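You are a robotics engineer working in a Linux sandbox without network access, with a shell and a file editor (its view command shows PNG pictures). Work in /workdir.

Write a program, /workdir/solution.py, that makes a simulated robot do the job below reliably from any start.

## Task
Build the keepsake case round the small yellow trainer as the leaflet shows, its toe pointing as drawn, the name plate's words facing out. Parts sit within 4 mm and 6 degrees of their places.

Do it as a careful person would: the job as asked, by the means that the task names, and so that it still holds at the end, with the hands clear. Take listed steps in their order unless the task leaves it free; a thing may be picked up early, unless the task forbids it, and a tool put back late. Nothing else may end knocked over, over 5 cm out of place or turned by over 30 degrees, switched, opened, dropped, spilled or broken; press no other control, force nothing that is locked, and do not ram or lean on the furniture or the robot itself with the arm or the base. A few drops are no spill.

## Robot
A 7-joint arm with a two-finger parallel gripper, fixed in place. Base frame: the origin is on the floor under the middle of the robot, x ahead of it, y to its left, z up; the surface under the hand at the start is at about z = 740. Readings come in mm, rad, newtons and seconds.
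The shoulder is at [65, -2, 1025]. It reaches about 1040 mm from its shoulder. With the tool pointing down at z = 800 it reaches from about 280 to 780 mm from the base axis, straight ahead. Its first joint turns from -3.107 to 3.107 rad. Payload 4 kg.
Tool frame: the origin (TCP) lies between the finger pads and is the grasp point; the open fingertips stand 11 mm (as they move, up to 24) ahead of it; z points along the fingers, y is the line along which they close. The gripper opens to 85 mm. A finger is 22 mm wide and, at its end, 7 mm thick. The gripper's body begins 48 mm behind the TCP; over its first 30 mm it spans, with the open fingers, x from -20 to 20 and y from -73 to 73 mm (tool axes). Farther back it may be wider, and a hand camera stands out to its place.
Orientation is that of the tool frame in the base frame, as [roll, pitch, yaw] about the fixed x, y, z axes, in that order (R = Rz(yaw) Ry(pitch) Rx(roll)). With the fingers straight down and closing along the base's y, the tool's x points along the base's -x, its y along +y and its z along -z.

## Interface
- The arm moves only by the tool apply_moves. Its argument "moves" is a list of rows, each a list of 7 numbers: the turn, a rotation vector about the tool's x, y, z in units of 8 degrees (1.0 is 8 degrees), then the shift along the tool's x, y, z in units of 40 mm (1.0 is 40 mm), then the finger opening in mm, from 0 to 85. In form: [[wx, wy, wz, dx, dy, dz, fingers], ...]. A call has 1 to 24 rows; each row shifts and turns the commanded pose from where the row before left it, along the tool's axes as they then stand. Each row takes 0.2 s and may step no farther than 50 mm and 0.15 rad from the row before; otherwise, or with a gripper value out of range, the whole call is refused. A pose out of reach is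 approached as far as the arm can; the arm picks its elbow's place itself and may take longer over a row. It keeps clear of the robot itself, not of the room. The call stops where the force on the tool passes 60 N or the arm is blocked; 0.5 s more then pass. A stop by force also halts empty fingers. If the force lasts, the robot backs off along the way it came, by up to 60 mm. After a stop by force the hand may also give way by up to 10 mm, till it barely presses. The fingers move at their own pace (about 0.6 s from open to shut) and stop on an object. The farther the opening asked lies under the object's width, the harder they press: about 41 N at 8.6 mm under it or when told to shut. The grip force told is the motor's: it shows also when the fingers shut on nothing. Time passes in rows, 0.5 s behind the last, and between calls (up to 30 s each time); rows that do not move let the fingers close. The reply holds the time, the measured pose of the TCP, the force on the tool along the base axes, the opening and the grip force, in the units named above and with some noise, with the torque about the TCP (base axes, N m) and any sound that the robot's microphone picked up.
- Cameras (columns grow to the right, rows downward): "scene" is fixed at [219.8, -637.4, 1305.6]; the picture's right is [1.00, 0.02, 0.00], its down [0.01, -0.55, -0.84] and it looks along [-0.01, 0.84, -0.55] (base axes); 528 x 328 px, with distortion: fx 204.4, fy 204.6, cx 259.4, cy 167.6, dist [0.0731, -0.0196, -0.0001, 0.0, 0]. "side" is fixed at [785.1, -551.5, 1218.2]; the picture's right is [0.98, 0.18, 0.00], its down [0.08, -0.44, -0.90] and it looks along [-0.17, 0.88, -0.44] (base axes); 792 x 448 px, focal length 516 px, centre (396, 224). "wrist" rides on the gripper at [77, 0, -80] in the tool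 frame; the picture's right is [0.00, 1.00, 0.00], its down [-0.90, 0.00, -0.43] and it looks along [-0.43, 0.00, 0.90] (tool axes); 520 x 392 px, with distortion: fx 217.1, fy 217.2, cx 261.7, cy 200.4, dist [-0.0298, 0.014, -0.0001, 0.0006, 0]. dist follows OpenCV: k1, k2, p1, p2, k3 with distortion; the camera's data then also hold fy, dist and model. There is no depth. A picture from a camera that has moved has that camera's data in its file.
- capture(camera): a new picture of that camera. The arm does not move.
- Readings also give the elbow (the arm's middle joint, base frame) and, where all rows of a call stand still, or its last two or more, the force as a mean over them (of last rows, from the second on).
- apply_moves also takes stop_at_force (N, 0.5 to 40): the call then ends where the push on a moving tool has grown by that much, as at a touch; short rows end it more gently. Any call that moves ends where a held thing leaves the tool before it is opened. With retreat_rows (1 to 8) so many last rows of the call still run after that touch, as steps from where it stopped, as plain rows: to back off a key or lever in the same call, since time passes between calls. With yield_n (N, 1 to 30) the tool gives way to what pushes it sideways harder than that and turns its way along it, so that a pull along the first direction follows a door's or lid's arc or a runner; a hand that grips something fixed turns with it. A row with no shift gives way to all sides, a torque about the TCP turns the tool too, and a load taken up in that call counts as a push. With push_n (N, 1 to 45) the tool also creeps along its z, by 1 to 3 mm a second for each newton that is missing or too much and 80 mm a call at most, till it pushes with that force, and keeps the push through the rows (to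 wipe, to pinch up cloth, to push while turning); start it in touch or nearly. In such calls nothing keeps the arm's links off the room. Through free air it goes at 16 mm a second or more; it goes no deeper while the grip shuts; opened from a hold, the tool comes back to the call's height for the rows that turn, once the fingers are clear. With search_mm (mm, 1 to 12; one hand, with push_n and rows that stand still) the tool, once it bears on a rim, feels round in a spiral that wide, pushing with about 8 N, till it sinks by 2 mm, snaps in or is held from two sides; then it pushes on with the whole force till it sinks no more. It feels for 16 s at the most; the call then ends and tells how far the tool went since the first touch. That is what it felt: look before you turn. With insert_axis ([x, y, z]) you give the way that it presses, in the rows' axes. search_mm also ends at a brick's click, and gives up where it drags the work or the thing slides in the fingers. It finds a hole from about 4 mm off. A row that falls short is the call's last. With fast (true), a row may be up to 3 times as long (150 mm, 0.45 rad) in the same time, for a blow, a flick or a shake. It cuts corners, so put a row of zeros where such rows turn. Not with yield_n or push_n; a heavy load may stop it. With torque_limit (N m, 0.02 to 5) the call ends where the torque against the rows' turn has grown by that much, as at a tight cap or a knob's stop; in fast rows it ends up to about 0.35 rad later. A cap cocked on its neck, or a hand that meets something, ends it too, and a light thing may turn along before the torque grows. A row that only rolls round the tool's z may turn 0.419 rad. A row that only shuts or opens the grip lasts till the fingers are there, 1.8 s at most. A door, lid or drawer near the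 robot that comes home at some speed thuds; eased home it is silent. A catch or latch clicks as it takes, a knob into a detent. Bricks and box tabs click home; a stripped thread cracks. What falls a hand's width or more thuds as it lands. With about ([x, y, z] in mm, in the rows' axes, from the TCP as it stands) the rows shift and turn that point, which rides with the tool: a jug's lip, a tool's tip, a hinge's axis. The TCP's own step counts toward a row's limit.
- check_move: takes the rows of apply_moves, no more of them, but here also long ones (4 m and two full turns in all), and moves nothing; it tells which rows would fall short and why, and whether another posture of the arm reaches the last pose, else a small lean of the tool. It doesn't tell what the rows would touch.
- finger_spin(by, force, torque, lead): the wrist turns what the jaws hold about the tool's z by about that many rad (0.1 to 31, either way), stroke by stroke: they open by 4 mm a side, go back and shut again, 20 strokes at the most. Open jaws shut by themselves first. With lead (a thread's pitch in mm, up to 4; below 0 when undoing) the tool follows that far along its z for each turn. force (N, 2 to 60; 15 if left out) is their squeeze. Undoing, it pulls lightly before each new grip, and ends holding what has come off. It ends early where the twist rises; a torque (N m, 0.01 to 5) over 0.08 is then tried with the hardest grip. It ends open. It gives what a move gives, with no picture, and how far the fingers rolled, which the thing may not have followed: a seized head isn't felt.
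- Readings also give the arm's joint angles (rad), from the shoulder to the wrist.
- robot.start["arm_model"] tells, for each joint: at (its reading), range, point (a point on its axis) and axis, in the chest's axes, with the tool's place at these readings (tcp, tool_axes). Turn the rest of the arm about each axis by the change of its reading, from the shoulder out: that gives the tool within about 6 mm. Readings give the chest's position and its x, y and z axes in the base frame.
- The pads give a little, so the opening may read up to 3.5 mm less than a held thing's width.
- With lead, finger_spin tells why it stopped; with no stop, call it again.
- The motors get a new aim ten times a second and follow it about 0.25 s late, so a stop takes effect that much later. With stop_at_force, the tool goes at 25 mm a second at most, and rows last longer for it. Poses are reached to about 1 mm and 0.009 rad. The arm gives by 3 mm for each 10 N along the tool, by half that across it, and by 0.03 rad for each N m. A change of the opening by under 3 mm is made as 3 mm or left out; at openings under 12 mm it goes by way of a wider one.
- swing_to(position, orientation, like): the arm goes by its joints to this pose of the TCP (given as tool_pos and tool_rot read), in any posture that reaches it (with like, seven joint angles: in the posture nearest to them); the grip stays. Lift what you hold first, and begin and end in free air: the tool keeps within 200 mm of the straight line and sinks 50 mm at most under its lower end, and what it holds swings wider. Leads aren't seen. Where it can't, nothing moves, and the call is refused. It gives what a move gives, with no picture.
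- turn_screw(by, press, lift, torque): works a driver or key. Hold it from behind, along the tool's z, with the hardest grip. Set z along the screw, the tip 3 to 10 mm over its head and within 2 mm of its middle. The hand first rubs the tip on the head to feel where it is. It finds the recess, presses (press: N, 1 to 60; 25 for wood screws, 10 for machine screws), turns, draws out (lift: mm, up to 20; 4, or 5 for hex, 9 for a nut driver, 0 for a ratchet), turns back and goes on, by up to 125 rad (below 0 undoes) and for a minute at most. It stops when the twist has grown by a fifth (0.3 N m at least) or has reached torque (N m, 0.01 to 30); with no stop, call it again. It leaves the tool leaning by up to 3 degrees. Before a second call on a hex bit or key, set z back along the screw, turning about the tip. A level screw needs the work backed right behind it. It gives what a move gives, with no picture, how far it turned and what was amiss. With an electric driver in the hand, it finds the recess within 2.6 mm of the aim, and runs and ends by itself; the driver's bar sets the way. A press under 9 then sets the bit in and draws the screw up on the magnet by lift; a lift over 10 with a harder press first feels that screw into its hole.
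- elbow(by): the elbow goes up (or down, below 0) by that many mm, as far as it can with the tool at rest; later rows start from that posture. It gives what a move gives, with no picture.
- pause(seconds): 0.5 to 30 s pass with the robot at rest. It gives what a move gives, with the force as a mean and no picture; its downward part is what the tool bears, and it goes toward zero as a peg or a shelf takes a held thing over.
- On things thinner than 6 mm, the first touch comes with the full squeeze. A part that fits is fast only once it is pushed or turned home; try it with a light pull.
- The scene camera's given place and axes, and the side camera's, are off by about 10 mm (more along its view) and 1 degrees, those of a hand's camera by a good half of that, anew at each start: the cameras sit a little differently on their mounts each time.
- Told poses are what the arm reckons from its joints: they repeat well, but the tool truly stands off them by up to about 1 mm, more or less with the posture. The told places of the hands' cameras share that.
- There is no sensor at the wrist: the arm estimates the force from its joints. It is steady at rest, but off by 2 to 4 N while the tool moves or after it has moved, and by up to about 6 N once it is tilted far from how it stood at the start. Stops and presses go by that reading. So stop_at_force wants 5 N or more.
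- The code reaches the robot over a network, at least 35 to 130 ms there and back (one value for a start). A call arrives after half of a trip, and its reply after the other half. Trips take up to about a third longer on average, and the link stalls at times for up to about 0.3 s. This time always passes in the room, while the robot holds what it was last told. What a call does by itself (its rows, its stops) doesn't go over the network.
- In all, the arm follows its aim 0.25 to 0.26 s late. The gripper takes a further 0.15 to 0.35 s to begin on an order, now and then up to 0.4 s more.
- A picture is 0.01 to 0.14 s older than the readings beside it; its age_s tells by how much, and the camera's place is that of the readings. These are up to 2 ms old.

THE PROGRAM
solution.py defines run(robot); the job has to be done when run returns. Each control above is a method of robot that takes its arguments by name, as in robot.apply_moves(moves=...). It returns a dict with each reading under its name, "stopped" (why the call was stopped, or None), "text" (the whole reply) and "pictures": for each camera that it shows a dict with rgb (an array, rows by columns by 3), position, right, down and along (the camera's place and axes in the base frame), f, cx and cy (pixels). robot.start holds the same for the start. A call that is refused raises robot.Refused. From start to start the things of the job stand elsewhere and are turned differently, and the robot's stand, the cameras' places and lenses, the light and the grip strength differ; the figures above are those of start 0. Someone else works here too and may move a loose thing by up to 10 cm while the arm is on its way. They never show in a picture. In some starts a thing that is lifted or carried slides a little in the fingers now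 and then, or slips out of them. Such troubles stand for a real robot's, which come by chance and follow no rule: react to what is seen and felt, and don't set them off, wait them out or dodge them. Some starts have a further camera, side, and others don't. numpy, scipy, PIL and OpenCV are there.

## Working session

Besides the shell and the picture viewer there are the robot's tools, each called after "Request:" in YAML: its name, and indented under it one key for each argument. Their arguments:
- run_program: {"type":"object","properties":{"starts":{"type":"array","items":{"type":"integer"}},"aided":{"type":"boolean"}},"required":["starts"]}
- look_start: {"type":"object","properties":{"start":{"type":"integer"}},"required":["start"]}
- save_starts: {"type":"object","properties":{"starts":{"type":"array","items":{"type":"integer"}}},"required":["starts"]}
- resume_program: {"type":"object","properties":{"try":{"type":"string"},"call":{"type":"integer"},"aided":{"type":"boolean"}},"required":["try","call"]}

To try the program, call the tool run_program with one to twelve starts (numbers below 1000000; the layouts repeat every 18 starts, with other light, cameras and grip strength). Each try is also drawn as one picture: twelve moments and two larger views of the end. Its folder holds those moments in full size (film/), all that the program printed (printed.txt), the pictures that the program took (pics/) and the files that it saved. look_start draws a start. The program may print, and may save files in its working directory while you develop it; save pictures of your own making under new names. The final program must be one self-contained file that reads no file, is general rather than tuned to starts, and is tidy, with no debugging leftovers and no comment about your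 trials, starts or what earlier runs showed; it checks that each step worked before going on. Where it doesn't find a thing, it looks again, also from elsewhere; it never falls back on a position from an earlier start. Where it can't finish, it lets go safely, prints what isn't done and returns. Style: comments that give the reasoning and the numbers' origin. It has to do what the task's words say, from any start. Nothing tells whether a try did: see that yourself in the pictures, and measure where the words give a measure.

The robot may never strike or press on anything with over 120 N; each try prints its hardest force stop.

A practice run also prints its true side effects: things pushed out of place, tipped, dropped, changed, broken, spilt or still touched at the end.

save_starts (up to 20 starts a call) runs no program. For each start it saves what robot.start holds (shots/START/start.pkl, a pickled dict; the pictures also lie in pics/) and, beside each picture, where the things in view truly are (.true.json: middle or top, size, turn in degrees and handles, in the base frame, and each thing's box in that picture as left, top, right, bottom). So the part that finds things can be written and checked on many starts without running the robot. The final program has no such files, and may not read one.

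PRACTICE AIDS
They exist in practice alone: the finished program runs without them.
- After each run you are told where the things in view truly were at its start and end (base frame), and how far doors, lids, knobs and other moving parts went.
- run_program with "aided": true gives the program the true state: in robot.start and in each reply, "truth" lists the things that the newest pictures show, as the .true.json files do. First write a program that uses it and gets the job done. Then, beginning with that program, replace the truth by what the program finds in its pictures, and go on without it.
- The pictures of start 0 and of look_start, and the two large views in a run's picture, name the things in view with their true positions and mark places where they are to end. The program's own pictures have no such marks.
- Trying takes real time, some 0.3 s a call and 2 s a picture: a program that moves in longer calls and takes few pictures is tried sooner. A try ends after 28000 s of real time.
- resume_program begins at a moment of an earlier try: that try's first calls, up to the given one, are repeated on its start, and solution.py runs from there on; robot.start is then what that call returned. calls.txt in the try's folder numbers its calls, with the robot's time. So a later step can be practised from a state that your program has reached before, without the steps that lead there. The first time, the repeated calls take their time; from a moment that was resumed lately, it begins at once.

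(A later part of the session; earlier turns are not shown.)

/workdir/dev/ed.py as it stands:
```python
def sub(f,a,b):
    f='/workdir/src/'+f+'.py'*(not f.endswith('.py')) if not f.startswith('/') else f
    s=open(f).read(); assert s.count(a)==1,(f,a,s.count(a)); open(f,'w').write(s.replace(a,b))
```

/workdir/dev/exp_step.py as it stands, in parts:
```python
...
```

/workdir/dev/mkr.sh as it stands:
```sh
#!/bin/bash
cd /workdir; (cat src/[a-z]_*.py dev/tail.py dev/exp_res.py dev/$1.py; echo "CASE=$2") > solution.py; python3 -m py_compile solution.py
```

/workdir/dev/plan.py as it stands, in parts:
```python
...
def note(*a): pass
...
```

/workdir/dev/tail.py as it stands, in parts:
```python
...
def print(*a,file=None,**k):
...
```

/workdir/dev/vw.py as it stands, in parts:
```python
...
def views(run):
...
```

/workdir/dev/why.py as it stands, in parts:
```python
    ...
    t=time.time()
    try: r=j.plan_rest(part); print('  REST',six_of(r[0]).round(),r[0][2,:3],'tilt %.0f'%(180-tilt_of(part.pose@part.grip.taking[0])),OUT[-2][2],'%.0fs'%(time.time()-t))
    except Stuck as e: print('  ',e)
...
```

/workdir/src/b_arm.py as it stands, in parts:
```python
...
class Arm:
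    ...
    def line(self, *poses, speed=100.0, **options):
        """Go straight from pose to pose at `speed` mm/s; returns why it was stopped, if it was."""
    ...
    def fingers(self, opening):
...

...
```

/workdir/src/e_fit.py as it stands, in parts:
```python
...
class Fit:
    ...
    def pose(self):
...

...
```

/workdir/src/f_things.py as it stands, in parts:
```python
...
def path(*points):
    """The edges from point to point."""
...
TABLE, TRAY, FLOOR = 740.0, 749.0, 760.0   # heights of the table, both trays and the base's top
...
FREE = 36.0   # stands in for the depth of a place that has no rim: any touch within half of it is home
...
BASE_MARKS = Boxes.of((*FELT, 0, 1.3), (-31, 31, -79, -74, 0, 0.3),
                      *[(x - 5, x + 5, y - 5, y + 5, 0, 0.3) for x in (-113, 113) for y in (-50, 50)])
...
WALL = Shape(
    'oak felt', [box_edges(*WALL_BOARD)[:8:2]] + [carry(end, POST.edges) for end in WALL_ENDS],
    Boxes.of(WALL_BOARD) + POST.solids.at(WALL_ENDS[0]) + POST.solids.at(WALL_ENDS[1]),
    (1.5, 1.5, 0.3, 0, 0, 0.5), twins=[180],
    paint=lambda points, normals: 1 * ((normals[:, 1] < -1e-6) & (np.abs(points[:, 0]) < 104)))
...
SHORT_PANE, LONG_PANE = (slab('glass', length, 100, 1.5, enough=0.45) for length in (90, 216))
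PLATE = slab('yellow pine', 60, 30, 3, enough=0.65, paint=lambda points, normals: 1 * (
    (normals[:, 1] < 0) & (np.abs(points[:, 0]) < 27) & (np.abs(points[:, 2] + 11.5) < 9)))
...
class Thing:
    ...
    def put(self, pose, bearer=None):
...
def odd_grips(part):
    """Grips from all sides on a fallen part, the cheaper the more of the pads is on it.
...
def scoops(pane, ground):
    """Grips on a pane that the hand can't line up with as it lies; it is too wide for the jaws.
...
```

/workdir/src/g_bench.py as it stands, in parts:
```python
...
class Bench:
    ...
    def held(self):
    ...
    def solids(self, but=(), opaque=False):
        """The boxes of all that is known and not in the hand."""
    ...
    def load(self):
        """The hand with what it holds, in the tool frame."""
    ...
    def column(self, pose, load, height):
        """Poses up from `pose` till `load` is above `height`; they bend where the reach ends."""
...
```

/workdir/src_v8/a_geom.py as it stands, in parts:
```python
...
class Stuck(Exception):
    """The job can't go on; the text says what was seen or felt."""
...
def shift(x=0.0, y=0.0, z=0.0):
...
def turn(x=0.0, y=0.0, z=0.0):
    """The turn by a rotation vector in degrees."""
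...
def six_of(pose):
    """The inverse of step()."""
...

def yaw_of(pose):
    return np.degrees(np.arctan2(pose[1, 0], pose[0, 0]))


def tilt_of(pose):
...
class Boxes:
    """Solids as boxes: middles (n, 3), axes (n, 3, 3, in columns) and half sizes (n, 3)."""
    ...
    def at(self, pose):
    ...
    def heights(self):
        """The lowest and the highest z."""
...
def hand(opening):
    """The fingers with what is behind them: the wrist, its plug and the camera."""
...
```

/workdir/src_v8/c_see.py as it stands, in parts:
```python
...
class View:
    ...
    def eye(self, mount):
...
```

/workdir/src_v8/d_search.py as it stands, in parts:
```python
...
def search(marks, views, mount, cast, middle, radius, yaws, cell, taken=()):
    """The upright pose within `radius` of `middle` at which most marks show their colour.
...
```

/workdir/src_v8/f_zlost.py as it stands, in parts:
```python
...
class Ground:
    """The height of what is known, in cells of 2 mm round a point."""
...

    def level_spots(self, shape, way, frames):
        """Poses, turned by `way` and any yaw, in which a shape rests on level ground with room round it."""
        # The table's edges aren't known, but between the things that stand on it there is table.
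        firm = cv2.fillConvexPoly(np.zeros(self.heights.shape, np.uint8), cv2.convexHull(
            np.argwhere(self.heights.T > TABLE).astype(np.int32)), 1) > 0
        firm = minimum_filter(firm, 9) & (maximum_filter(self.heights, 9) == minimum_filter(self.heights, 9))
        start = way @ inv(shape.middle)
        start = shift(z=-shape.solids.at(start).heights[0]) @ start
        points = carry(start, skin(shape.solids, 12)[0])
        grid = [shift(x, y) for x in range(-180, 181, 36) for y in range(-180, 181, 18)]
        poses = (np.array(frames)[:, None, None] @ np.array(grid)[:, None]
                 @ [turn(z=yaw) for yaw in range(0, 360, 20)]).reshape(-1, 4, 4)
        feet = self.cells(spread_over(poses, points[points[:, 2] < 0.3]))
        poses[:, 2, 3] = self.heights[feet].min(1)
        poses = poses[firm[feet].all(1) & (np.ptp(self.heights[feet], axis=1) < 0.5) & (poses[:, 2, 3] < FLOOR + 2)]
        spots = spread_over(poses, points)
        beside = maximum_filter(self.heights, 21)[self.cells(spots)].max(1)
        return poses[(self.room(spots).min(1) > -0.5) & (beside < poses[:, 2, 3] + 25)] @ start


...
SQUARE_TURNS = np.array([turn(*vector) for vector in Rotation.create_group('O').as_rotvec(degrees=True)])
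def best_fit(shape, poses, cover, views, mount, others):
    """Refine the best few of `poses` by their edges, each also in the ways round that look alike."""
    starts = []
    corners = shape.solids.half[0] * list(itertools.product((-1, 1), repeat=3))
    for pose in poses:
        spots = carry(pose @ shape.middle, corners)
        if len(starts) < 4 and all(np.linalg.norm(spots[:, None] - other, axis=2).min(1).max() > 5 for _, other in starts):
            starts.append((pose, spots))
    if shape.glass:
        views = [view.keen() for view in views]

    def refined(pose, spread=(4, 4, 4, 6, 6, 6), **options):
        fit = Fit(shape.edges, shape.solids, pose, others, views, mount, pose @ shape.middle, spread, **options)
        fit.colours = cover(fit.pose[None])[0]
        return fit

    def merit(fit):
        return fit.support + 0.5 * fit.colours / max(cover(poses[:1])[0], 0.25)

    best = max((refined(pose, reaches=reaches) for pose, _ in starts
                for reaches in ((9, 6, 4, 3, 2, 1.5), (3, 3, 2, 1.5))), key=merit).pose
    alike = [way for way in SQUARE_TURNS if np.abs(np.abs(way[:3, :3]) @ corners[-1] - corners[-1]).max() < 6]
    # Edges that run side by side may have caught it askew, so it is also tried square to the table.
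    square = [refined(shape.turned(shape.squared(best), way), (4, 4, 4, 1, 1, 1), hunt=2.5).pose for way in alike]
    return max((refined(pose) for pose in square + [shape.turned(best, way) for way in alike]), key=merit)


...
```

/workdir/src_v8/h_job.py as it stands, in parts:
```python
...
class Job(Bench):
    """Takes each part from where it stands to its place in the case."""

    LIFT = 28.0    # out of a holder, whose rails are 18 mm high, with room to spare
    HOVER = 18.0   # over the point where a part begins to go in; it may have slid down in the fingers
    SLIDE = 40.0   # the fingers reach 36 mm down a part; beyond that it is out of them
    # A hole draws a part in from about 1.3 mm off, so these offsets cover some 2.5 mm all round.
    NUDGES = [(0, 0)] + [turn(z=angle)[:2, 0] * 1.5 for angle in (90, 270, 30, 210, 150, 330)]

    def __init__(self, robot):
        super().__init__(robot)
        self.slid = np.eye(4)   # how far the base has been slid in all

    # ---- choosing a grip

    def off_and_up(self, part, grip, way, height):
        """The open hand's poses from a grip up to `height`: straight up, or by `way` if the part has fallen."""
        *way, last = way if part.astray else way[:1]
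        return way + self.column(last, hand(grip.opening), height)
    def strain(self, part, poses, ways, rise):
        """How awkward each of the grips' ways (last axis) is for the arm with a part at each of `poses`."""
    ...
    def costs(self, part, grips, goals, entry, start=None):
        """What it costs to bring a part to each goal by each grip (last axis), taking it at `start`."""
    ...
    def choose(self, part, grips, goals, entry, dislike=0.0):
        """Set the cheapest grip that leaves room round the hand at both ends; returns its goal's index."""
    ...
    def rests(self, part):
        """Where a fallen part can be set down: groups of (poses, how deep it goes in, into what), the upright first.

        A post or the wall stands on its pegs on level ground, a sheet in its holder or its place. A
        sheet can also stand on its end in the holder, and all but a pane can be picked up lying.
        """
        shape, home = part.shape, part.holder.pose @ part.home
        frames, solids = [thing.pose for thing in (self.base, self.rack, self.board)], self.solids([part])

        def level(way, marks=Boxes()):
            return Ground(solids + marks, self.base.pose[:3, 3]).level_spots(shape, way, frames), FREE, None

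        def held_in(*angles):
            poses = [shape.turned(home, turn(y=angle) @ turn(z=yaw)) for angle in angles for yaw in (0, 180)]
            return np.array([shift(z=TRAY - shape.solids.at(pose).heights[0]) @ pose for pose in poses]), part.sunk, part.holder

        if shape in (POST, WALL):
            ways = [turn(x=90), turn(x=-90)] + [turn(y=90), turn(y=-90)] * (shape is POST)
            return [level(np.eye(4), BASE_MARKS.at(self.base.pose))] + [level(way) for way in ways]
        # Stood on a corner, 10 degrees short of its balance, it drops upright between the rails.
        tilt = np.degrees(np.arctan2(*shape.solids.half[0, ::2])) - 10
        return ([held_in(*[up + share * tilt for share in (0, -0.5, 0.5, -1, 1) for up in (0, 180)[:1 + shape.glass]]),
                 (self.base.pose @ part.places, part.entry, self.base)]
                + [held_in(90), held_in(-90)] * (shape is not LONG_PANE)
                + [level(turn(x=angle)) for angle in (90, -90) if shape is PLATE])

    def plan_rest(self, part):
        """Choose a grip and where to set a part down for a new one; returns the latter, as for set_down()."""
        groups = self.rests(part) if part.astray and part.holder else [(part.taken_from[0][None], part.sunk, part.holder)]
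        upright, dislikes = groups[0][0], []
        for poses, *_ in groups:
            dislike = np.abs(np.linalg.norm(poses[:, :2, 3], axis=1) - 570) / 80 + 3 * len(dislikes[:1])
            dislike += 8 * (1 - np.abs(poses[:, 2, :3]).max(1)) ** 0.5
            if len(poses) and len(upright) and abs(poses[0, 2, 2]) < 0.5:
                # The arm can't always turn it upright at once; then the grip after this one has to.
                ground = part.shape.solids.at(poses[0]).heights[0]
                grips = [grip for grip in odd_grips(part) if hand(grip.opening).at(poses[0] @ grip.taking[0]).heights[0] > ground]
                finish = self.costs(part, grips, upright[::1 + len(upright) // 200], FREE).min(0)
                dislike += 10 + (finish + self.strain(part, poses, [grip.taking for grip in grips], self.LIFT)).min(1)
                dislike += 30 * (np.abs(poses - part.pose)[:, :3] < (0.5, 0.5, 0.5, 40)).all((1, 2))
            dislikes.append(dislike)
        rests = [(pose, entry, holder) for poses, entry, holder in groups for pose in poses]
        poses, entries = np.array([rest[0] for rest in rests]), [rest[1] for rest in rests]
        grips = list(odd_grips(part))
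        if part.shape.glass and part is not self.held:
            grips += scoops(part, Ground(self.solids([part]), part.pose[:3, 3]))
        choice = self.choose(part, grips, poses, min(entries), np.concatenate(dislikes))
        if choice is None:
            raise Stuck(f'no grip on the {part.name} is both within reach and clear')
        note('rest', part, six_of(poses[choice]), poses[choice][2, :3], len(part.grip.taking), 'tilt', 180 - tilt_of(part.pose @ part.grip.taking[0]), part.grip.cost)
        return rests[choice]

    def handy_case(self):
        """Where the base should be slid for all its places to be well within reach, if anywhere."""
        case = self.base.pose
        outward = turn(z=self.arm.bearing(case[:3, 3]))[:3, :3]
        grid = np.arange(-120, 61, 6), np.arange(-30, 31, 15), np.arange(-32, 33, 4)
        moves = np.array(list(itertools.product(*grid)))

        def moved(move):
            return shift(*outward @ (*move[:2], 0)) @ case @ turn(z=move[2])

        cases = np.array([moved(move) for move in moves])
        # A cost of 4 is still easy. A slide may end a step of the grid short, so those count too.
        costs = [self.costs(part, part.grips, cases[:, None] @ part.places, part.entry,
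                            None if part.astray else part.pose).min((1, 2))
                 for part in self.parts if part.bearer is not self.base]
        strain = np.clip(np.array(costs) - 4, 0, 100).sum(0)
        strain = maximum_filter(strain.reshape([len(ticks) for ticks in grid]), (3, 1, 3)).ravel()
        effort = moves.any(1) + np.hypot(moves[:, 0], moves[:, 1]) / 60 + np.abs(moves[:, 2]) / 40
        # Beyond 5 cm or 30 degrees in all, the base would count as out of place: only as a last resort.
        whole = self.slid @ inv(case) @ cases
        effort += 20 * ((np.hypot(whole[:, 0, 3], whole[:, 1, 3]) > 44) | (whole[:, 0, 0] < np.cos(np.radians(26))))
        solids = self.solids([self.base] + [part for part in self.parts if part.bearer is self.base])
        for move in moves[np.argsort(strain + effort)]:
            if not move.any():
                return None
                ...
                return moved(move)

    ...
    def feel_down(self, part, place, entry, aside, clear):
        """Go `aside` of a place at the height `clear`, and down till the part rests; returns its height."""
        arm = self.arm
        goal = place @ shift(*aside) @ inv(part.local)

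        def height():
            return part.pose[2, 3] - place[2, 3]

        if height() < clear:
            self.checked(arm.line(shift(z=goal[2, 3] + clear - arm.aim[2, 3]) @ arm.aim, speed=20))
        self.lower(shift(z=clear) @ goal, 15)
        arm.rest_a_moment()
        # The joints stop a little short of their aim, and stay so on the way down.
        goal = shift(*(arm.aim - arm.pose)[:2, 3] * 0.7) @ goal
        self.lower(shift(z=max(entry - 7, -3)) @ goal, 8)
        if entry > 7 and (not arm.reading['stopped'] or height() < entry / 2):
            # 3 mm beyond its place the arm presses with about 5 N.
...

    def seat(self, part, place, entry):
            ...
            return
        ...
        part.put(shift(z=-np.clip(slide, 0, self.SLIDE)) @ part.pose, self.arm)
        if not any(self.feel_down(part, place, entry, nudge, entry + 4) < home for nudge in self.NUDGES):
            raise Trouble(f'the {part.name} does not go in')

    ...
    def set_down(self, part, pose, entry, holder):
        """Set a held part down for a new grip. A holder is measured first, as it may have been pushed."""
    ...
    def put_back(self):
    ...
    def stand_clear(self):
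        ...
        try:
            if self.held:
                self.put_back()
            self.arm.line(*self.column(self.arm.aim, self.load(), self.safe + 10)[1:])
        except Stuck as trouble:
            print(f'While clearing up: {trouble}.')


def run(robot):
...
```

View /tmp/m.png

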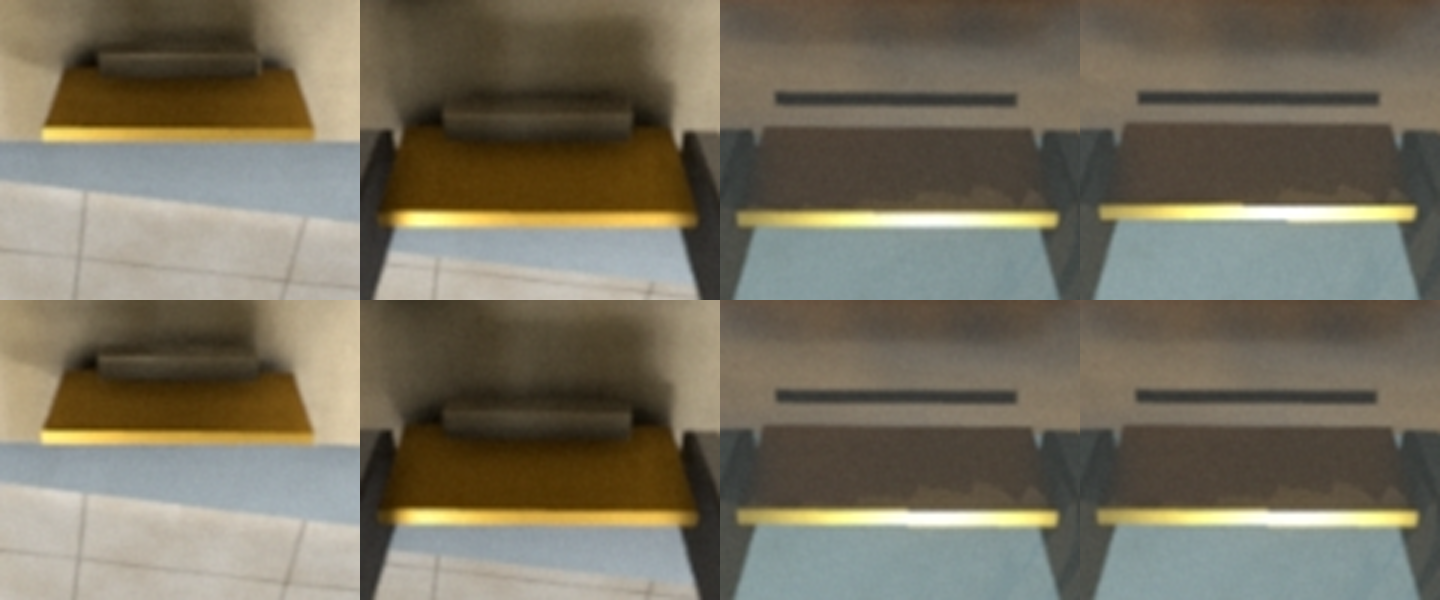

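```bash
cd /workdir; python3 - <<'E'
import glob,re,os,collections
S=collections.defaultdict(list)
for r in sorted(glob.glob('runs/0[123]*_start*')):
    f=r+'/log.txt'
    if not os.path.exists(f): continue
    cur=None
    for l in open(f):
        m=re.search(r'hover: (\w+ ?\w*?)( believed.*)?$',l)
        if m: cur=[r[5:],[],(m[2] or '').replace(' believed TRUE-EST','')]; S[m[1]].append(cur)
        elif 'felt:' not in l and re.match(r'\s*[\d.]+ v\d+ (confirm|in hand|SLID|plan)',l) is None and l[:3]!='   ' and cur and cur[1]: cur=None
        m=re.search(r'felt: .*?\[(.*?)\] (-?[\d.]+) \[',l)
        if m and cur: cur[1].append('%s:%s'%(','.join('%.1f'%float(x) for x in m[1].split()),m[2]))
for n,L in S.items():
    print(n,len(L),sum(len(c[1])>1 for c in L))
    for c in L:
        if len(c[1])>1: print('   ',c[0],c[2],' '.join(c[1][:10]))
E
```

```text
back wall 87 14
    015_start20 [0.4 0.0 -0.1 yaw 0.4 tilt 0] 0.0,0.0:12.9 0.0,-6.0:13.7 0.0,0.0:-0.1
    015_start34 [-0.3 0.4 -8.2 yaw 0.5 tilt 0] 0.0,0.0:8.4 0.0,-6.0:8.5 0.0,0.0:8.3 1.3,0.0:8.2 0.7,1.1:8.5 -0.7,1.1:20.1 -1.3,0.0:21.4 -0.7,-1.1:21.3 0.7,-1.1:21.1 2.6,0.0:7.9
    015_start34 [-0.7 0.0 -7.6 yaw 0.5 tilt 0] 0.0,0.0:7.7 0.0,-6.0:19.0 0.0,0.0:14.5 1.3,0.0:14.6 0.7,1.1:14.4 -0.7,1.1:14.6 -1.3,0.0:14.4 -0.7,-1.1:14.4 0.7,-1.1:1.6
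    016_start36  believed 0.0,0.0:14.2 0.0,-6.0:14.5 0.0,0.0:12.5 1.3,0.0:-0.2
    017_start18 [-0.5 -0.8 -0.9 yaw 0.4 tilt 0] 0.0,0.0:12.2 0.0,-6.0:14.1 0.0,0.0:-0.2
    020_start10 [-0.1 -0.6 -7.2 yaw -0.1 tilt 0] 0.0,0.0:6.9 0.0,-6.0:20.0 0.0,0.0:-0.2
    020_start13 [-1.1 -0.1 -7.8 yaw -0.3 tilt 0] 0.0,0.0:7.9 0.0,-6.0:21.0 0.0,0.0:0.0
    022_start50 [0.1 1.0 -13.7 yaw 0.1 tilt 0] 0.0,0.0:13.9 0.0,-6.0:26.7 0.0,0.0:0.2
    023_start50 [-0.0 0.4 -11.4 yaw 0.2 tilt 0] 0.0,0.0:11.5 0.0,-6.0:24.4 0.0,0.0:0.2
    023_start54 [0.6 0.2 -7.3 yaw 0.3 tilt 0] 0.0,0.0:6.8 0.0,-6.0:19.7 0.0,0.0:0.2
    023_start58 [-0.3 0.4 -21.2 yaw 0.3 tilt 0] 0.0,0.0:21.7 0.0,-6.0:34.6 0.0,0.0:11.0 0.0,1.5:7.8 -0.0,-1.5:-0.4
    024_start72  believed 0.0,0.0:20.8 0.0,-6.0:33.7 0.0,0.0:10.6 0.0,1.5:-0.1
    025_start13 [-0.6 -0.7 -6.7 yaw -0.0 tilt 0] 0.0,0.0:6.8 0.0,-6.0:19.6 0.0,0.0:-0.1
    031_start91 [-1.4 0.4 -7.7 yaw -0.1 tilt 0] 0.0,0.0:8.3 0.0,-6.0:21.1 0.0,0.0:0.1
left post 83 2
    021_start10 [-0.4 -0.1 0.2 yaw -0.3 tilt 0] 0.0,0.0:26.1 0.0,-6.0:38.8 0.0,0.0:0.1
    022_start59 [0.7 -0.4 -0.5 yaw 0.7 tilt 0] 0.0,0.0:11.5 0.0,-6.0:13.5 0.0,0.0:-0.1
right post 85 5
    016_start37  believed 0.0,0.0:8.0 0.0,-6.0:20.9 0.0,0.0:-0.1
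    020_start13 [-1.7 0.9 -14.2 yaw 0.1 tilt 1] 0.0,0.0:27.0 0.0,-6.0:27.0 0.0,0.0:12.8 1.3,0.0:12.8 0.7,1.1:12.8 -0.7,1.1:12.9 -1.3,0.0:12.8 -0.7,-1.1:12.9 0.7,-1.1:12.7 2.6,0.0:12.3
    022_start54 [0.1 0.8 -1.7 yaw -0.6 tilt 0] 0.0,0.0:13.1 0.0,-6.0:14.5 0.0,0.0:0.2
    024_start75  believed 0.0,0.0:26.3 0.0,-6.0:26.5 0.0,0.0:12.7 0.0,1.5:12.5 -0.0,-1.5:13.0 1.3,0.8:12.7 -1.3,-0.8:12.5 -1.3,0.8:12.6 1.3,-0.8:12.6
    024_start75  believed 0.0,0.0:13.1 0.0,-6.0:13.4 0.0,0.0:-0.0
trainer 61 0
left pane 59 2
    022_start54 [1.6 0.4 -3.4 yaw -0.0 tilt 4] 0.0,0.0:100.4 0.0,-6.0:102.9 0.0,0.0:100.7 1.3,0.0:100.5 0.7,1.1:100.8 -0.7,1.1:100.4 -1.3,0.0:100.5 -0.7,-1.1:100.4 0.7,-1.1:100.7 2.6,0.0:101.2
    022_start54 [3.2 0.2 -5.1 yaw -0.2 tilt 10] 0.0,0.0:99.5 0.0,-6.0:101.1 0.0,0.0:99.9 1.3,0.0:99.9 0.7,1.1:99.6 -0.7,1.1:99.4 -1.3,0.0:99.1 -0.7,-1.1:99.4 0.7,-1.1:99.6 2.6,0.0:99.8
right pane 58 2
    023_start58 [1.8 0.2 -1.8 yaw -0.4 tilt 4] 0.0,0.0:99.8 0.0,-6.0:99.9 0.0,0.0:98.4 0.0,1.5:98.5 -0.0,-1.5:98.3 1.3,0.8:96.7 -1.3,-0.8:94.8 -1.3,0.8:94.3 1.3,-0.8:95.1
    025_start9 [-7.3 0.0 -0.2 yaw -0.4 tilt 0] 0.0,0.0:101.4 0.0,-6.0:101.6 0.0,0.0:101.4 0.0,1.5:101.6 -0.0,-1.5:101.6 1.3,0.8:101.1 -1.3,-0.8:101.3 -1.3,0.8:101.1 1.3,-0.8:101.3
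long pane 54 2
    023_start58 [-0.2 0.1 -21.0 yaw 0.5 tilt 0] 0.0,0.0:20.8 0.0,-6.0:122.9 0.0,0.0:-0.2
    025_start9 [-0.1 0.0 -2.4 yaw 0.1 tilt 0] 0.0,0.0:82.4 0.0,-6.0:104.0 0.0,0.0:80.4 0.0,1.5:78.9 -0.0,-1.5:78.8 1.3,0.8:77.9 -1.3,-0.8:77.1 -1.3,0.8:75.3 1.3,-0.8:-0.2
name plate 49 14
    015_start21 [0.5 0.2 -0.6 yaw -0.3 tilt 0] 0.0,0.0:8.3 0.0,-6.0:8.3 0.0,0.0:0.0
    015_start32 [0.2 -0.4 -0.1 yaw -0.1 tilt 0] 0.0,0.0:8.5 0.0,-6.0:8.5 0.0,0.0:7.8 1.3,0.0:8.0 0.7,1.1:7.7 -0.7,1.1:-0.2
    015_start33 [-0.6 0.2 -0.3 yaw -0.3 tilt 0] 0.0,0.0:7.9 0.0,-6.0:7.9 0.0,0.0:7.9 1.3,0.0:7.4 0.7,1.1:-0.3
    022_start48 [-0.1 -0.4 -0.1 yaw -0.4 tilt 0] 0.0,0.0:8.1 0.0,-6.0:8.1 0.0,0.0:8.0 1.3,0.0:8.0 0.7,1.1:-0.1
    023_start55 [0.3 -0.3 0.2 yaw -0.0 tilt 0] 0.0,0.0:8.2 0.0,-6.0:8.1 0.0,0.0:8.0 0.0,1.5:-0.3
    023_start58 [-0.0 1.3 -5.0 yaw -0.1 tilt 0] 0.0,0.0:4.6 0.0,-6.0:12.7 0.0,0.0:-0.1
    023_start63 [0.3 -0.1 -0.0 yaw -0.1 tilt 0] 0.0,0.0:8.2 0.0,-6.0:8.1 0.0,0.0:0.1
    023_start65 [1.3 -0.6 -1.9 yaw 0.1 tilt 1] 0.0,0.0:10.0 0.0,-6.0:10.1 0.0,0.0:-0.2
    024_start68  believed 0.0,0.0:8.4 0.0,-6.0:8.4 0.0,0.0:8.1 0.0,1.5:0.0
    024_start69  believed 0.0,0.0:8.3 0.0,-6.0:8.3 0.0,0.0:0.0
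    024_start70  believed 0.0,0.0:8.4 0.0,-6.0:8.7 0.0,0.0:7.8 0.0,1.5:7.7 -0.0,-1.5:-0.5
    024_start73  believed 0.0,0.0:8.5 0.0,-6.0:8.3 0.0,0.0:8.0 0.0,1.5:0.2
    024_start78  believed 0.0,0.0:8.5 0.0,-6.0:8.5 0.0,0.0:8.0 0.0,1.5:-0.1
    031_start91 [-1.3 1.8 -0.2 yaw 0.3 tilt 0] 0.0,0.0:7.5 0.0,-6.0:8.2 0.0,0.0:7.9 0.0,1.5:7.8 -0.0,-1.5:-0.1
lid 33 3
    015_start21 [4.2 0.1 -3.3 yaw 0.2 tilt 1] 0.0,0.0:7.9 0.0,-6.0:8.4 0.0,0.0:4.5 1.3,0.0:4.4 0.7,1.1:4.4 -0.7,1.1:4.5 -1.3,0.0:3.8 -0.7,-1.1:4.2 0.7,-1.1:4.5 2.6,0.0:7.6
    015_start21 [3.9 -0.0 -1.8 yaw 0.1 tilt 3] 0.0,0.0:7.2 0.0,-6.0:7.8 0.0,0.0:4.3 1.3,0.0:4.4 0.7,1.1:4.4 -0.7,1.1:3.7 -1.3,0.0:3.4 -0.7,-1.1:3.6 0.7,-1.1:4.2 2.6,0.0:4.2
    022_start53 [0.6 -0.0 -5.5 yaw 0.5 tilt 0] 0.0,0.0:5.0 0.0,-6.0:5.6 0.0,0.0:4.4 1.3,0.0:4.6 0.7,1.1:4.5 -0.7,1.1:4.4 -1.3,0.0:4.5 -0.7,-1.1:4.4 0.7,-1.1:4.3 2.6,0.0:4.3
trainer believed 22 0
lid believed 19 1
    016_start41  0.0,0.0:2.8 0.0,-6.0:3.8 0.0,0.0:3.1 1.3,0.0:3.1 0.7,1.1:2.7 -0.7,1.1:2.8 -1.3,0.0:2.8 -0.7,-1.1:2.9 0.7,-1.1:2.9 2.6,0.0:2.7
```

```bash
cd /workdir; grep -A14 '316.9 v27 rest' runs/027_start13/log.txt | cut -c1-230; grep -A14 '542.7 v45 rest' runs/027_start13/log.txt | cut -c1-230; cat dev/drop.py dev/exp_rec.py
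```

```text
 316.9 v27 rest: back wall [599.26 561.85 749.   -83.47  39.81 -39.81] [ 0. -1.  0.] 4 tilt 10.0 7.0
 352.3 v28 gripped: back wall 18.1 {sup 0.84/0.84 n163 d [ 0.5  0.4 -2.3 -0.   1.  -0. ] ±[0.1 0.  0.3 0.1 0.4 0.1] TRUE-EST[-1.7 2.6 -1.8 yaw 0.3 tilt 90]} believed TRUE-EST[-1.3 0.4 -1.4 yaw 0.3 tilt 90]
   [apply_moves] 356.5 stopped=stopped in row 8: the held thing left the tool; the commanded pose is now the measured one sound=None F=[0.1, -0.5, -0.4] gap=2.8
 356.5 v28 slipped: back wall [598.91 561.36 856.42 -83.26  40.23 -39.78] [599.43 562.07 749.   -83.42  39.95 -39.95]
Trouble with the back wall: the back wall slipped out of the fingers.
   TRUTH NEW case back wall [560.0, 511.0, 749.0] -49.0 90 was [553.0, 526.0, 749.0] -51.0
 389.2 v32 review: base {sup 0.97/0.94 n786 d [ 0.2 -0.4 -0.4  0.   0.  -0.1] ±[0.1 0.1 0.1 0.  0.  0. ] TRUE-EST[-0.6 0.2 0.3 yaw 0.1 tilt 0]}
 389.2 v32 review: board {sup 0.98/0.97 n140 d [-0.2 -0.5  0.1  0.   0.  -0.1] ±[0.2 0.2 0.2 0.  0.  0.1] TRUE-EST[-0.8 0.0 0.0 yaw -0.2 tilt 0]}
 389.2 v32 review: rack {sup 0.99/0.98 n199 d [-0.2 -0.8 -0.2  0.   0.   0. ] ±[0.1 0.2 0.2 0.  0.  0.1]}
 389.2 v32 review: trainer {sup 0.90/0.87 n187 d [-0.8 -0.1 -0.1  0.   0.  -0.1] ±[0.2 0.3 0.3 0.  0.  0.3] TRUE-EST[-0.5 0.7 0.8 yaw -0.6 tilt 0]}
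 389.2 v32 review: lid {sup 0.78/0.74 n196 d [ 0.1  1.9 -0.1 -0.3 -0.3  0.8] ±[0.3 0.5 0.4 0.2 0.1 0.2] TRUE-EST[2.2 -7.6 3.4 yaw -2.2 tilt 4]}
 430.7 v36 ways: [ 1.38  1.29  0.06 -0.06]
 430.7 v36 sought: back wall {sup 0.89/0.76 n3243 d [ 0. -0. -0. -0. -0.  0.] ±[0.  0.  0.  0.1 0.  0. ] TRUE-EST[-0.9 0.5 0.2 yaw -0.0 tilt 90]} 0.90 [-0. -1. -0.]
 430.7 v36 plan: back wall 61.2 6 220 [113.   -27.47 -59.84 -61.86 -61.86 -73.72]
 430.7 v36 rest: back wall [599.36 561.24 749.   -83.44  39.88 -39.88] [ 0. -1.  0.] 4 tilt 10.0 7.0
 542.7 v45 rest: back wall [598.91 561.99 749.   -83.48  39.78 -39.78] [ 0. -1.  0.] 4 tilt 10.0 7.0
 576.8 v46 gripped: back wall 18.1 {sup 0.92/0.92 n160 d [ 1.4  0.3 -2.6 -0.4  1.4 -0. ] ±[0.1 0.  0.3 0.1 0.3 0.1] TRUE-EST[-1.1 2.1 -1.3 yaw 0.5 tilt 90]} believed TRUE-EST[-0.7 0.2 0.2 yaw 0.5 tilt 90]
 596.4 v46 felt: back wall [0 0] 0.7 [0.4 0.3 2.8]
 633.4 v50 review: base {sup 0.97/0.94 n795 d [ 0.3 -0.1 -0.   0.   0.  -0.1] ±[0.1 0.1 0.1 0.  0.  0. ] TRUE-EST[-0.4 0.1 -0.0 yaw 0.1 tilt 0]}
 633.4 v50 review: board {sup 0.99/0.98 n143 d [ 0.4 -0.2 -0.2  0.   0.   0. ] ±[0.2 0.2 0.2 0.  0.  0.1] TRUE-EST[-1.1 -0.0 0.3 yaw -0.2 tilt 0]}
 633.4 v50 review: rack {sup 0.99/0.99 n207 d [ 0.3 -0.3 -0.1  0.   0.   0.1] ±[0.1 0.2 0.2 0.  0.  0.1]}
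 633.4 v50 review: trainer {sup 0.91/0.89 n226 d [-0.4 -0.3 -0.3  0.   0.   0.1] ±[0.2 0.2 0.3 0.  0.  0.2] TRUE-EST[-0.7 1.0 1.2 yaw -0.9 tilt 0]}
 633.4 v50 review: lid {sup 0.69/0.57 n152 d [-0.3 -2.3 -1.8 -0.2 -0.5  0.4] ±[0.6 0.8 0.7 0.2 0.2 0.3] TRUE-EST[2.6 -5.5 5.2 yaw -2.6 tilt 4]}
 673.0 v54 ways: [ 1.36  1.28  0.01 -0.09]
 673.0 v54 sought: back wall {sup 0.87/0.71 n3336 d [-0. -0. -0.  0. -0. -0.] ±[0.  0.1 0.  0.1 0.  0. ] TRUE-EST[-0.4 0.5 -2.0 yaw 0.2 tilt 90]} 0.88 [-0.   -1.   -0.01]
 673.0 v54 plan: back wall 61.2 4 226 [113.   -27.47 -59.84 -61.86 -61.86 -73.72]
 673.0 v54 rest: back wall [599.25 561.49 749.   -83.45  39.85 -39.85] [ 0. -1.  0.] 4 tilt 10.0 7.0
 708.3 v55 gripped: back wall 18.1 {sup 0.88/0.88 n163 d [-0.6  0.4 -2.5 -0.4  1.2 -0.1] ±[0.1 0.  0.3 0.1 0.3 0.1] TRUE-EST[-1.8 1.3 -1.4 yaw 0.1 tilt 90]} believed TRUE-EST[-1.3 -0.2 -2.0 yaw 0.1 tilt 90]
 728.3 v55 felt: back wall [0 0] -0.0 [-1.7  0.3  2.8]
 766.2 v59 review: base {sup 0.98/0.94 n788 d [ 0.2 -0.1 -0.   0.   0.   0. ] ±[0.1 0.1 0.1 0.  0.  0. ] TRUE-EST[-0.6 0.2 -0.0 yaw 0.0 tilt 0]}

# ---- practice only: emulate a slip by opening the fingers on the way
_rng=None; _armed={}
_swing=Arm.swing
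def _swing2(self,pose,joints,halvings=3):
    job=_D['job']; held=job.held
    if held is None or not _armed.get(held.name): return _swing(self,pose,joints,halvings)
    f=_armed[held.name].pop(0); f=f*f*(3-2*f); q0=np.array(self.reading['joint angles'])
    n=int(np.linalg.norm((pose-self.aim)[:3,3])/25)+int(np.abs(joints-q0).max()/.14)+2
    c0=self.aim[:3,3]-self.forward(q0)[0][:3,3]; c1=pose[:3,3]-self.forward(joints)[0][:3,3]
    P=[shift(*(c0*(1-t)+c1*t))@self.forward(q0+(joints-q0)*t)[0] for t in np.linspace(0,1,n+1)[1:]]
    k=max(0,min(int(f*n)-2,n-2))
    if k: self.line(*P[:k],speed=200)
    self.opening=held.grip.width+14; self.line(*P[k:k+4],speed=150)
    print('DROP',held.name,round(f,2)); self.reading=dict(self.reading,stopped='the held thing left the tool')
    self.aim=self.pose
    return self.reading['stopped']
Arm.swing=_swing2
_travel=Bench.travel
def _travel2(self,goal):
    held=self.held
    if held and _armed.get(held.name) and _armed[held.name][0]<0:
        f=-_armed[held.name].pop(0); arm=self.arm; P=self.column(arm.aim,self.load(),self.safe+10); k=max(1,int(f*(len(P)-1)))
        arm.line(*P[1:k+1]); arm.opening=held.grip.width+14; arm.line(shift(z=20)@arm.aim); arm.rest_a_moment()
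        print('DROP',held.name,-round(f,2)); self.checked('the held thing left the tool')
    return _travel(self,goal)
Bench.travel=_travel2

def _run(robot):
    job=Job(robot); job.survey()
    rng=np.random.default_rng(int(abs(robot.start['tool_pos'][0]*1000)))
    names=KINDS[rng.integers(len(KINDS))]
    for name in names: _armed[name]=[min(1,rng.uniform(.1,1.2)) if rng.random()>UP else -rng.uniform(.2,1)]
    last=max(k for k,p in enumerate(job.parts) if p.name in names)
    to_do=list(job.parts[:last+1])
    while to_do:
        part=to_do[0]
        try:
            job.build_in(part)
            if part.name in names: print('IN',part.name)
            to_do[:1]=job.disturbed()
        except Stuck as t:
            print('STUCK',part.name,t); job.stand_clear(); to_do.pop(0); part.lost_at=None
            if job.held or part.shape is WALL: return
    job.stand_clear()
```

```bash
cd /workdir; cat > /tmp/e.py <<'E'
exec(open('/workdir/dev/ed.py').read())
sub('h_job','''    NUDGES = [(0, 0)] + [turn(z=angle)[:2, 0] * 1.5 for angle in (90, 270, 30, 210, 150, 330)]
''','''    NUDGES = [(0, 0)] + [turn(z=angle)[:2, 0] * 1.5 for angle in (90, 270, 30, 210, 150, 330)]
    # The plate's slot has only 0.7 mm of play. The pads centre the plate along it, but not across.
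    FINE_NUDGES = [(0, 0.7 * k) for k in (0, 1, -1, 2, -2, 3, -3, 4, -4, 5, -5)] + NUDGES[3:]
''')
sub('h_job','''        if not any(self.feel_down(part, place, entry, nudge, entry + 4) < home for nudge in self.NUDGES):
''','''        nudges = self.FINE_NUDGES if part.shape is PLATE else self.NUDGES
        if not any(self.feel_down(part, place, entry, nudge, entry + 4) < home for nudge in nudges):
''')
sub('f_zlost','''    def level_spots(self, shape, way, frames):
        """Poses, turned by `way` and any yaw, in which a shape rests on level ground with room round it."""
''','''    def level_spots(self, shape, way, frames, uneven=0.5):
        """Poses, turned by `way` and any yaw, in which a shape rests with room round it.

        The ground under it may be `uneven` by that much; it is then set down on the highest point.
        """
''')
sub('f_zlost','''minimum_filter(firm, 9) & (maximum_filter(self.heights, 9) == minimum_filter(self.heights, 9))''',
'''minimum_filter(firm, 9) & (maximum_filter(self.heights, 9) - minimum_filter(self.heights, 9) < uneven)''')
sub('f_zlost','''self.heights[feet].min(1)
        poses = poses[firm[feet].all(1) & (np.ptp(self.heights[feet], axis=1) < 0.5) & (poses[:, 2, 3] < FLOOR + 2)]''',
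'''self.heights[feet].max(1)
        level = np.ptp(self.heights[feet], axis=1) < uneven
        poses = poses[firm[feet].all(1) & level & (poses[:, 2, 3] < FLOOR + 2)]''')
sub('h_job','''        def level(way, marks=Boxes()):
            return Ground(solids + marks, self.base.pose[:3, 3]).level_spots(shape, way, frames), FREE, None
''','''        def level(way, marks=Boxes(), uneven=0.5):
            return Ground(solids + marks, self.base.pose[:3, 3]).level_spots(shape, way, frames, uneven), FREE, None
''')
sub('h_job','''            return [level(np.eye(4), BASE_MARKS.at(self.base.pose))] + [level(way) for way in ways]
''','''            # The wall is too large for most level patches, but can lie across the edge of the base or a tray.
            return ([level(np.eye(4), BASE_MARKS.at(self.base.pose))] + [level(way) for way in ways]
                    + [level(way, uneven=FLOOR - TABLE + 2) for way in ways if shape is WALL])
''')
s=open('/workdir/src/h_job.py').read()
a=s.index('    def plan_rest(self, part):'); b=s.index('    def handy_case(self):')
s=s[:a]+'''    def dislike(self, part, poses, upright):
        """What speaks against each of a group of rests: being far off, aslant, or not yet `upright`."""
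        dislike = np.abs(np.linalg.norm(poses[:, :2, 3], axis=1) - 570) / 80 + 3 * (poses is not upright)
        dislike += 8 * (1 - np.abs(poses[:, 2, :3]).max(1)) ** 0.5
        if len(poses) and len(upright) and abs(poses[0, 2, 2]) < 0.5:
            # The arm can't always turn it upright at once; then the grip after this one has to.
            ground = part.shape.solids.at(poses[0]).heights[0]
            grips = [grip for grip in odd_grips(part)
                     if hand(grip.opening).at(poses[0] @ grip.taking[0]).heights[0] > ground]
            finish = self.costs(part, grips, upright[::1 + len(upright) // 200], FREE).min(0)
            dislike += 10 + (finish + self.strain(part, poses, [grip.taking for grip in grips], self.LIFT)).min(1)
            dislike[alike(poses, part.pose)] = np.inf
        return dislike

    def leads_on(self, part, pose, upright):
        """Whether there is a clear grip by which a part at `pose` could be stood upright."""
        state = part.local, part.bearer, part.grip
        part.put(pose)
        choice = self.choose(part, odd_grips(part), upright[::1 + len(upright) // 200], FREE)
        part.local, part.bearer, part.grip = state
        return choice is not None

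    def plan_rest(self, part):
        """Choose a grip and where to set a part down for a new one; returns the latter, as for set_down()."""
        fallen = part.astray and part.holder
        groups = self.rests(part) if fallen else [(part.taken_from[0][None], part.sunk, part.holder)]
        rests = [(pose, entry, holder) for poses, entry, holder in groups for pose in poses]
        poses, upright = np.array([rest[0] for rest in rests]), groups[0][0]
        dislike = np.concatenate([self.dislike(part, group[0], upright) for group in groups])
        grips = list(odd_grips(part))
        if part.shape.glass and part is not self.held:
            grips += scoops(part, Ground(self.solids([part]), part.pose[:3, 3]))
        for _ in range(20):
            choice = self.choose(part, grips, poses, min(rest[1] for rest in rests), dislike)
            if choice is None:
                break
            if part is self.held or abs(poses[choice, 2, 2]) > 0.5 or self.leads_on(part, poses[choice], upright):
                note('rest', part, six_of(poses[choice]), poses[choice][2, :3], len(part.grip.taking), 'tilt', 180 - tilt_of(part.pose @ part.grip.taking[0]), part.grip.cost)
                return rests[choice]
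            dislike[alike(poses, poses[choice])] = np.inf
        raise Stuck(f'no grip on the {part.name} is both within reach and clear')

'''+s[b:]
open('/workdir/src/h_job.py','w').write(s)
sub('a_geom','''def yaw_of(pose):''','''def alike(poses, pose):
    """Which of many poses are within some 40 mm and 30 degrees of one."""
    return (np.abs(poses - pose)[:, :3] < (0.5, 0.5, 0.5, 40)).all((1, 2))


def yaw_of(pose):''')
E
python3 /tmp/e.py; sed -i 's/OUT\[-2\]\[2\]/OUT[-1][2:]/' dev/why.py; time python3 dev/why.py 2 "027_start13,27,back wall" "027_start9,18,back wall" "027_start3,18,back wall" "027_start26,18,back wall" "027_start13,18,back wall"; cat dev/plan.py
```

```text
back wall 306 4
   gap 12.5 odd table@0 up 12.5 table strain 0.0 reach 66 roll 1 bend 71 tilt 10 cost 7 w18 [113.  -4. -56.]
   gap 12.4 odd table@0 up 12.4 table strain 3.2 reach 7 roll 1 bend 105 tilt 0 cost 6 w18 [113.  -2. -55.]
  REST [417. 415. 769. -83.  40. -40.] [ 0. -1.  0.] tilt 10 (array([417.41, 414.59, 768.58, -83.47,  39.81, -39.81]), array([ 0., -1.,  0.]), 4, 'tilt', np.float64(9.887208402251758), np.float64(7.021730259685953)) 1s
back wall 306 121
   gap 15.0 odd base@0 up 15.0 base strain 2.5 reach 107 roll -149 bend 100 tilt 20 cost 1 w4 [-46.  -0. -32.]
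   gap 15.0 odd base@0 up 15.0 base strain 2.3 reach 149 roll -146 bend 87 tilt 10 cost 1 w4 [-48.  -0. -33.]
  REST [ 536.  181.  855.   -0.   -0. -152.] [0. 0. 1.] tilt 10 (array([ 535.67,  181.07,  855.  ,   -0.  ,   -0.  , -151.98]), array([0., 0., 1.]), 4, 'tilt', np.float64(10.00058078586622), np.float64(0.0)) 1s
back wall 306 96
   gap 15.0 odd base@0 up 15.0 base strain 0.4 reach 58 roll -120 bend 91 tilt 5 cost 1 w4 [-52.  -0. -33.]
   gap 15.0 odd base@0 up 15.0 base strain 0.4 reach 85 roll -115 bend 80 tilt 15 cost 1 w4 [-54.  -0. -32.]
  REST [530. 211. 855.   0.   0. 146.] [0. 0. 1.] tilt 5 (array([530.12, 210.73, 855.  ,   0.  ,   0.  , 146.47]), array([0., 0., 1.]), 4, 'tilt', np.float64(5.323171781972064), np.float64(0.0)) 2s
back wall 306 38
   gap 15.0 odd base@0 up 15.0 base strain 0.0 reach 32 roll -8 bend 14 tilt 50 cost 1 w4 [-42.  -0. -29.]
   gap 15.0 odd base@0 up 15.0 base strain 0.0 reach 77 roll -7 bend 9 tilt 40 cost 1 w4 [-43.  -0. -30.]
  REST [512. 315. 855.   0.   0.  70.] [0. 0. 1.] tilt 0 (array([511.61, 315.01, 855.  ,   0.  ,   0.  ,  70.46]), array([0., 0., 1.]), 4, 'tilt', np.float64(0.07924002101935912), np.float64(0.0)) 1s
back wall 306 4
   gap 15.0 odd base@0 up 15.0 base strain 0.0 reach 35 roll 13 bend 88 tilt 4 cost 7 w18 [113.  -4. -56.]
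   gap 13.5 odd leaflet@0 up 13.5 leaflet strain 3.7 reach 4 roll 12 bend 102 tilt 4 cost 7 w18 [113.  -4. -23.]
  REST [417. 415. 768. -83.  40. -40.] [ 0. -1.  0.] tilt 4 (array([417.44, 414.71, 768.28, -83.48,  39.78, -39.78]), array([ 0., -1.,  0.]), 4, 'tilt', np.float64(3.9340353826953276), np.float64(7.021730259685953)) 1s
exec(open('/workdir/dev/vw.py').read())
def note(*a): pass
class Fake:
    def __init__(s,k): s.start=pickle.load(open(f'/workdir/shots/{k}/start.pkl','rb'))
def setup(k):
    T=truth(k); j=Job(Fake(k)); j.base.put(T['base']); j.rack.put(T['rack']); j.board.put(T['board'])
    if os.path.exists(f'/workdir/runs/013_start{k}'):
        run=f'013_start{k}'; j.leaflet.put(views(run)[find(run,'located','back wall')[0]].d['things']['leaflet'])
    elif 'leaflet' in T:
        L=T['leaflet']; L=L if abs(wrap(yaw_of(L)+45))<90 else L@turn(z=180); j.leaflet.put(L@shift(y=-96))
    for p in j.parts:
        if p.holder: p.put(p.holder.pose@p.home,p.holder)
    j.parts[3].put(T['shoe']); j.parts[8].put(T['lid']); return j
def state(run,k):
    """a Job as it was at view k"""
    n=int(run.split('start')[1]); V=views(run); v=V[k]; j=Job(Fake(n%18)); j.mount=v.d['mount']; a=j.arm
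    a.reading=dict(a.reading,tool_pos=v.tool[:3,3],tool_rot=Rotation.from_matrix(v.tool[:3,:3]).as_euler('xyz'),finger_gap=v.d['gap']); a.reading['joint angles']=a.posture(v.tool); a.aim=v.tool
    T=v.d['things']
    for t in j.things:
        if t.name in T: t.put(T[t.name])
    for p in j.parts:
        if v.d['held'] and v.d['held'][0]==p.name:
            p.put(p.pose,a); p.grip=min(p.grips,key=lambda g:np.abs(g.pose@p.local-np.eye(4)).sum())
        elif any(np.linalg.norm((j.base.pose@q-p.pose)[:3,3])<5 for q in p.places): p.put(p.pose,j.base)
        elif p.holder: p.put(p.pose,p.holder)
    j.cast=table_chroma(V[:4]); return j,V
real	0m24.854s
user	0m23.191s
sys	0m1.786s
```

```bash
cd /workdir; cat > /tmp/e.py <<'E'
exec(open('/workdir/dev/ed.py').read())
s=open('/workdir/src/f_zlost.py').read()
s=s.replace("    alike = [way for way in SQUARE_TURNS","    twins = [way for way in SQUARE_TURNS").replace("for way in alike]","for way in twins]")
open('/workdir/src/f_zlost.py','w').write(s)
sub('h_job','''        try:
            if self.held:
                self.put_back()
            self.arm.line(*self.column(self.arm.aim, self.load(), self.safe + 10)[1:])
        except Stuck as trouble:
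            print(f'While clearing up: {trouble}.')
''','''        arm = self.arm
        try:
            if self.held:
                self.put_back()
        except Stuck as trouble:
            print(f'While clearing up: {trouble}.')
        if self.held:
            # It is lowered onto whatever is under it; past the table's edge it is better kept.
            fall = TABLE - 10 - self.load().at(arm.aim).heights[0]
            if arm.line(shift(z=fall) @ arm.aim, speed=25, stop_at_force=9):
                arm.fingers(self.held.grip.opening)
                self.held.put(self.held.pose)
        arm.line(*self.column(arm.aim, self.load(), self.safe + 10)[1:])
''')
E
python3 /tmp/e.py; bash dev/mkr.sh exp_step "('025_start5',118,'long pane')"
```

```text
(no output)
```

Request:
resume_program:
  try: "025_start5"
  call: 627
  aided: true

```text
start 5: the program crashed; ended at 1466 s after 0 calls; force stops 0; side effects: none; picture: runs/032_start5/film.png
truly, at the start (base frame, mm): oak case base middle [474.0, 343.0, 750.0], turned 147.0 degrees; case back wall middle [258.0, 625.0, 809.0], turned 50.0 degrees; grooved post middle [608.0, 188.0, 809.0], turned -42.0 degrees; grooved post middle [652.0, 148.0, 809.0], turned -42.0 degrees; small yellow trainer middle [718.0, 263.0, 785.0], turned 48.0 degrees; short pane middle [318.0, 482.0, 799.0], turned 50.0 degrees; short pane middle [408.0, 589.0, 799.0], turned 50.0 degrees; long pane middle [310.0, 581.0, 799.0], turned 50.0 degrees; name plate middle [594.0, 129.0, 764.0], turned -42.0 degrees; oak case lid middle [806.0, 49.0, 767.0], turned -100.0 degrees; case lid board middle [736.0, 173.0, 752.0], turned -42.0 degrees
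truly, at the end (base frame, mm): oak case base middle [474.0, 343.0, 750.0], turned 147.0 degrees; case back wall middle [442.0, 292.0, 804.0], turned 147.0 degrees; grooved post middle [591.0, 316.0, 804.0], turned 147.0 degrees; grooved post middle [401.0, 437.0, 804.0], turned -123.0 degrees; small yellow trainer middle [468.0, 334.0, 797.0], turned 148.0 degrees; short pane middle [563.0, 273.0, 810.0], turned 57.0 degrees; short pane middle [373.0, 395.0, 810.0], turned -123.0 degrees; long pane middle [536.0, 499.0, 741.0], turned -13.0 degrees; name plate middle [594.0, 129.0, 764.0], turned -42.0 degrees; oak case lid middle [806.0, 49.0, 767.0], turned -100.0 degrees; leaflet middle [707.0, 617.0, 873.0], turned -41.0 degrees; pane rack middle [309.0, 580.0, 753.0], turned -41.0 degrees; case lid board middle [736.0, 173.0, 752.0], turned -42.0 degrees
cpu 0
Traceback (most recent call last):
  File "solution.py", line 2144, in run
    try: _run(_Spy(robot))
         ~~~~^^^^^^^^^^^^^
  File "solution.py", line 2167, in _run
    job,part=_rebuild(robot,*CASE); arm=job.arm
             ~~~~~~~~^^^^^^^^^^^^^
  File "solution.py", line 2152, in _rebuild
    job=Job(robot); T=V[view]['things']; job.mount=V[view]['mount']
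                      ~^^^^^^
IndexError: list index out of range
```

```bash
cd /workdir; tail -12 runs/025_start5/log.txt | cut -c1-250; tail -3 runs/025_start5/calls.txt; python3 - <<'E'
exec(open('/workdir/dev/sk.py').read())
V=views('025_start5'); print(len(V)); 
for k in (-1,-5,-9): print(k,six_of(V[k].d['things']['long pane']), (V[k].d['things']['long pane']@LONG_PANE.middle)[:3,3])
E
```

```text
1434.8 v113 review: base {sup 0.94/0.92 n539 d [ 0.1  0.   0.   0.   0.  -0. ] ±[0.1 0.1 0.2 0.  0.  0.1] TRUE-EST[0.2 0.4 -0.0 yaw -0.3 tilt 0]}
1434.8 v113 review: board {sup 0.99/0.99 n134 d [-0.  -0.1  0.1  0.   0.  -0. ] ±[0.3 0.1 0.2 0.  0.  0.1]}
1434.8 v113 review: rack {sup 1.00/0.99 n286 d [ 0.1  0.2  0.1  0.   0.  -0. ] ±[0.1 0.1 0.2 0.  0.  0.1] TRUE-EST[0.6 -0.3 -0.1 yaw 0.3 tilt 0]}
1434.8 v113 review: trainer {sup 0.86/0.82 n276 d [-0.1 -0.2  0.   0.   0.   0.1] ±[0.2 0.1 0.2 0.  0.  0.2] TRUE-EST[0.3 0.2 -0.1 yaw 0.2 tilt 0]}
1434.8 v113 review: lid {sup 1.00/1.00 n118 d [-0.4  0.8  0.6 -0.1 -0.3  0.3] ±[0.7 0.9 0.5 0.1 0.2 0.3] TRUE-EST[1.8 1.7 1.3 yaw -0.1 tilt 4]}
1474.3 v117 ways: [1.06 1.06 1.06 1.06]
1474.3 v117 sought: long pane {sup 0.57/0.57 n1308 d [-0.   0.  -0.   0.1  0.   0. ] ±[0.1 0.2 0.1 0.3 0.  0.2] TRUE-EST[0.6 3.2 0.1 yaw 0.0 tilt 90]} 2.58 [ 0.01 -1.    0.01]
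1474.3 v117 plan: long pane 29.4 47 22 [ -0.    -0.     4.48   0.   180.     0.  ]
1474.3 v117 rest: long pane [ 308.39  580.72  849.     -0.     -0.   -130.31] [0. 0. 1.] 8 tilt 19.6 22.1
Trouble with the long pane: the fingers stand 0.0 mm apart at the long pane.
STUCK long pane the long pane could not be put in
cpu 218
634 1515.8 s apply_moves
635 1520.6 s apply_moves
636 1523.7 s apply_moves
118
-1 [551.88 552.58 747.84   8.7  119.73 122.29] [543.04 503.38 746.64]
-5 [539.22 561.68 748.47  11.05 122.   125.21] [531.79 512.25 747.29]
-9 [536.69 558.96 763.79   5.45 109.28 132.44] [529.71 510.4  754.15]
```

```bash
cd /workdir; sed -i 's/^    part.put(Ground.*$/    job.seek(part)/' dev/exp_step.py; bash dev/mkr.sh exp_step "('025_start5',117,'long pane')"
```

```text
(no output)
```

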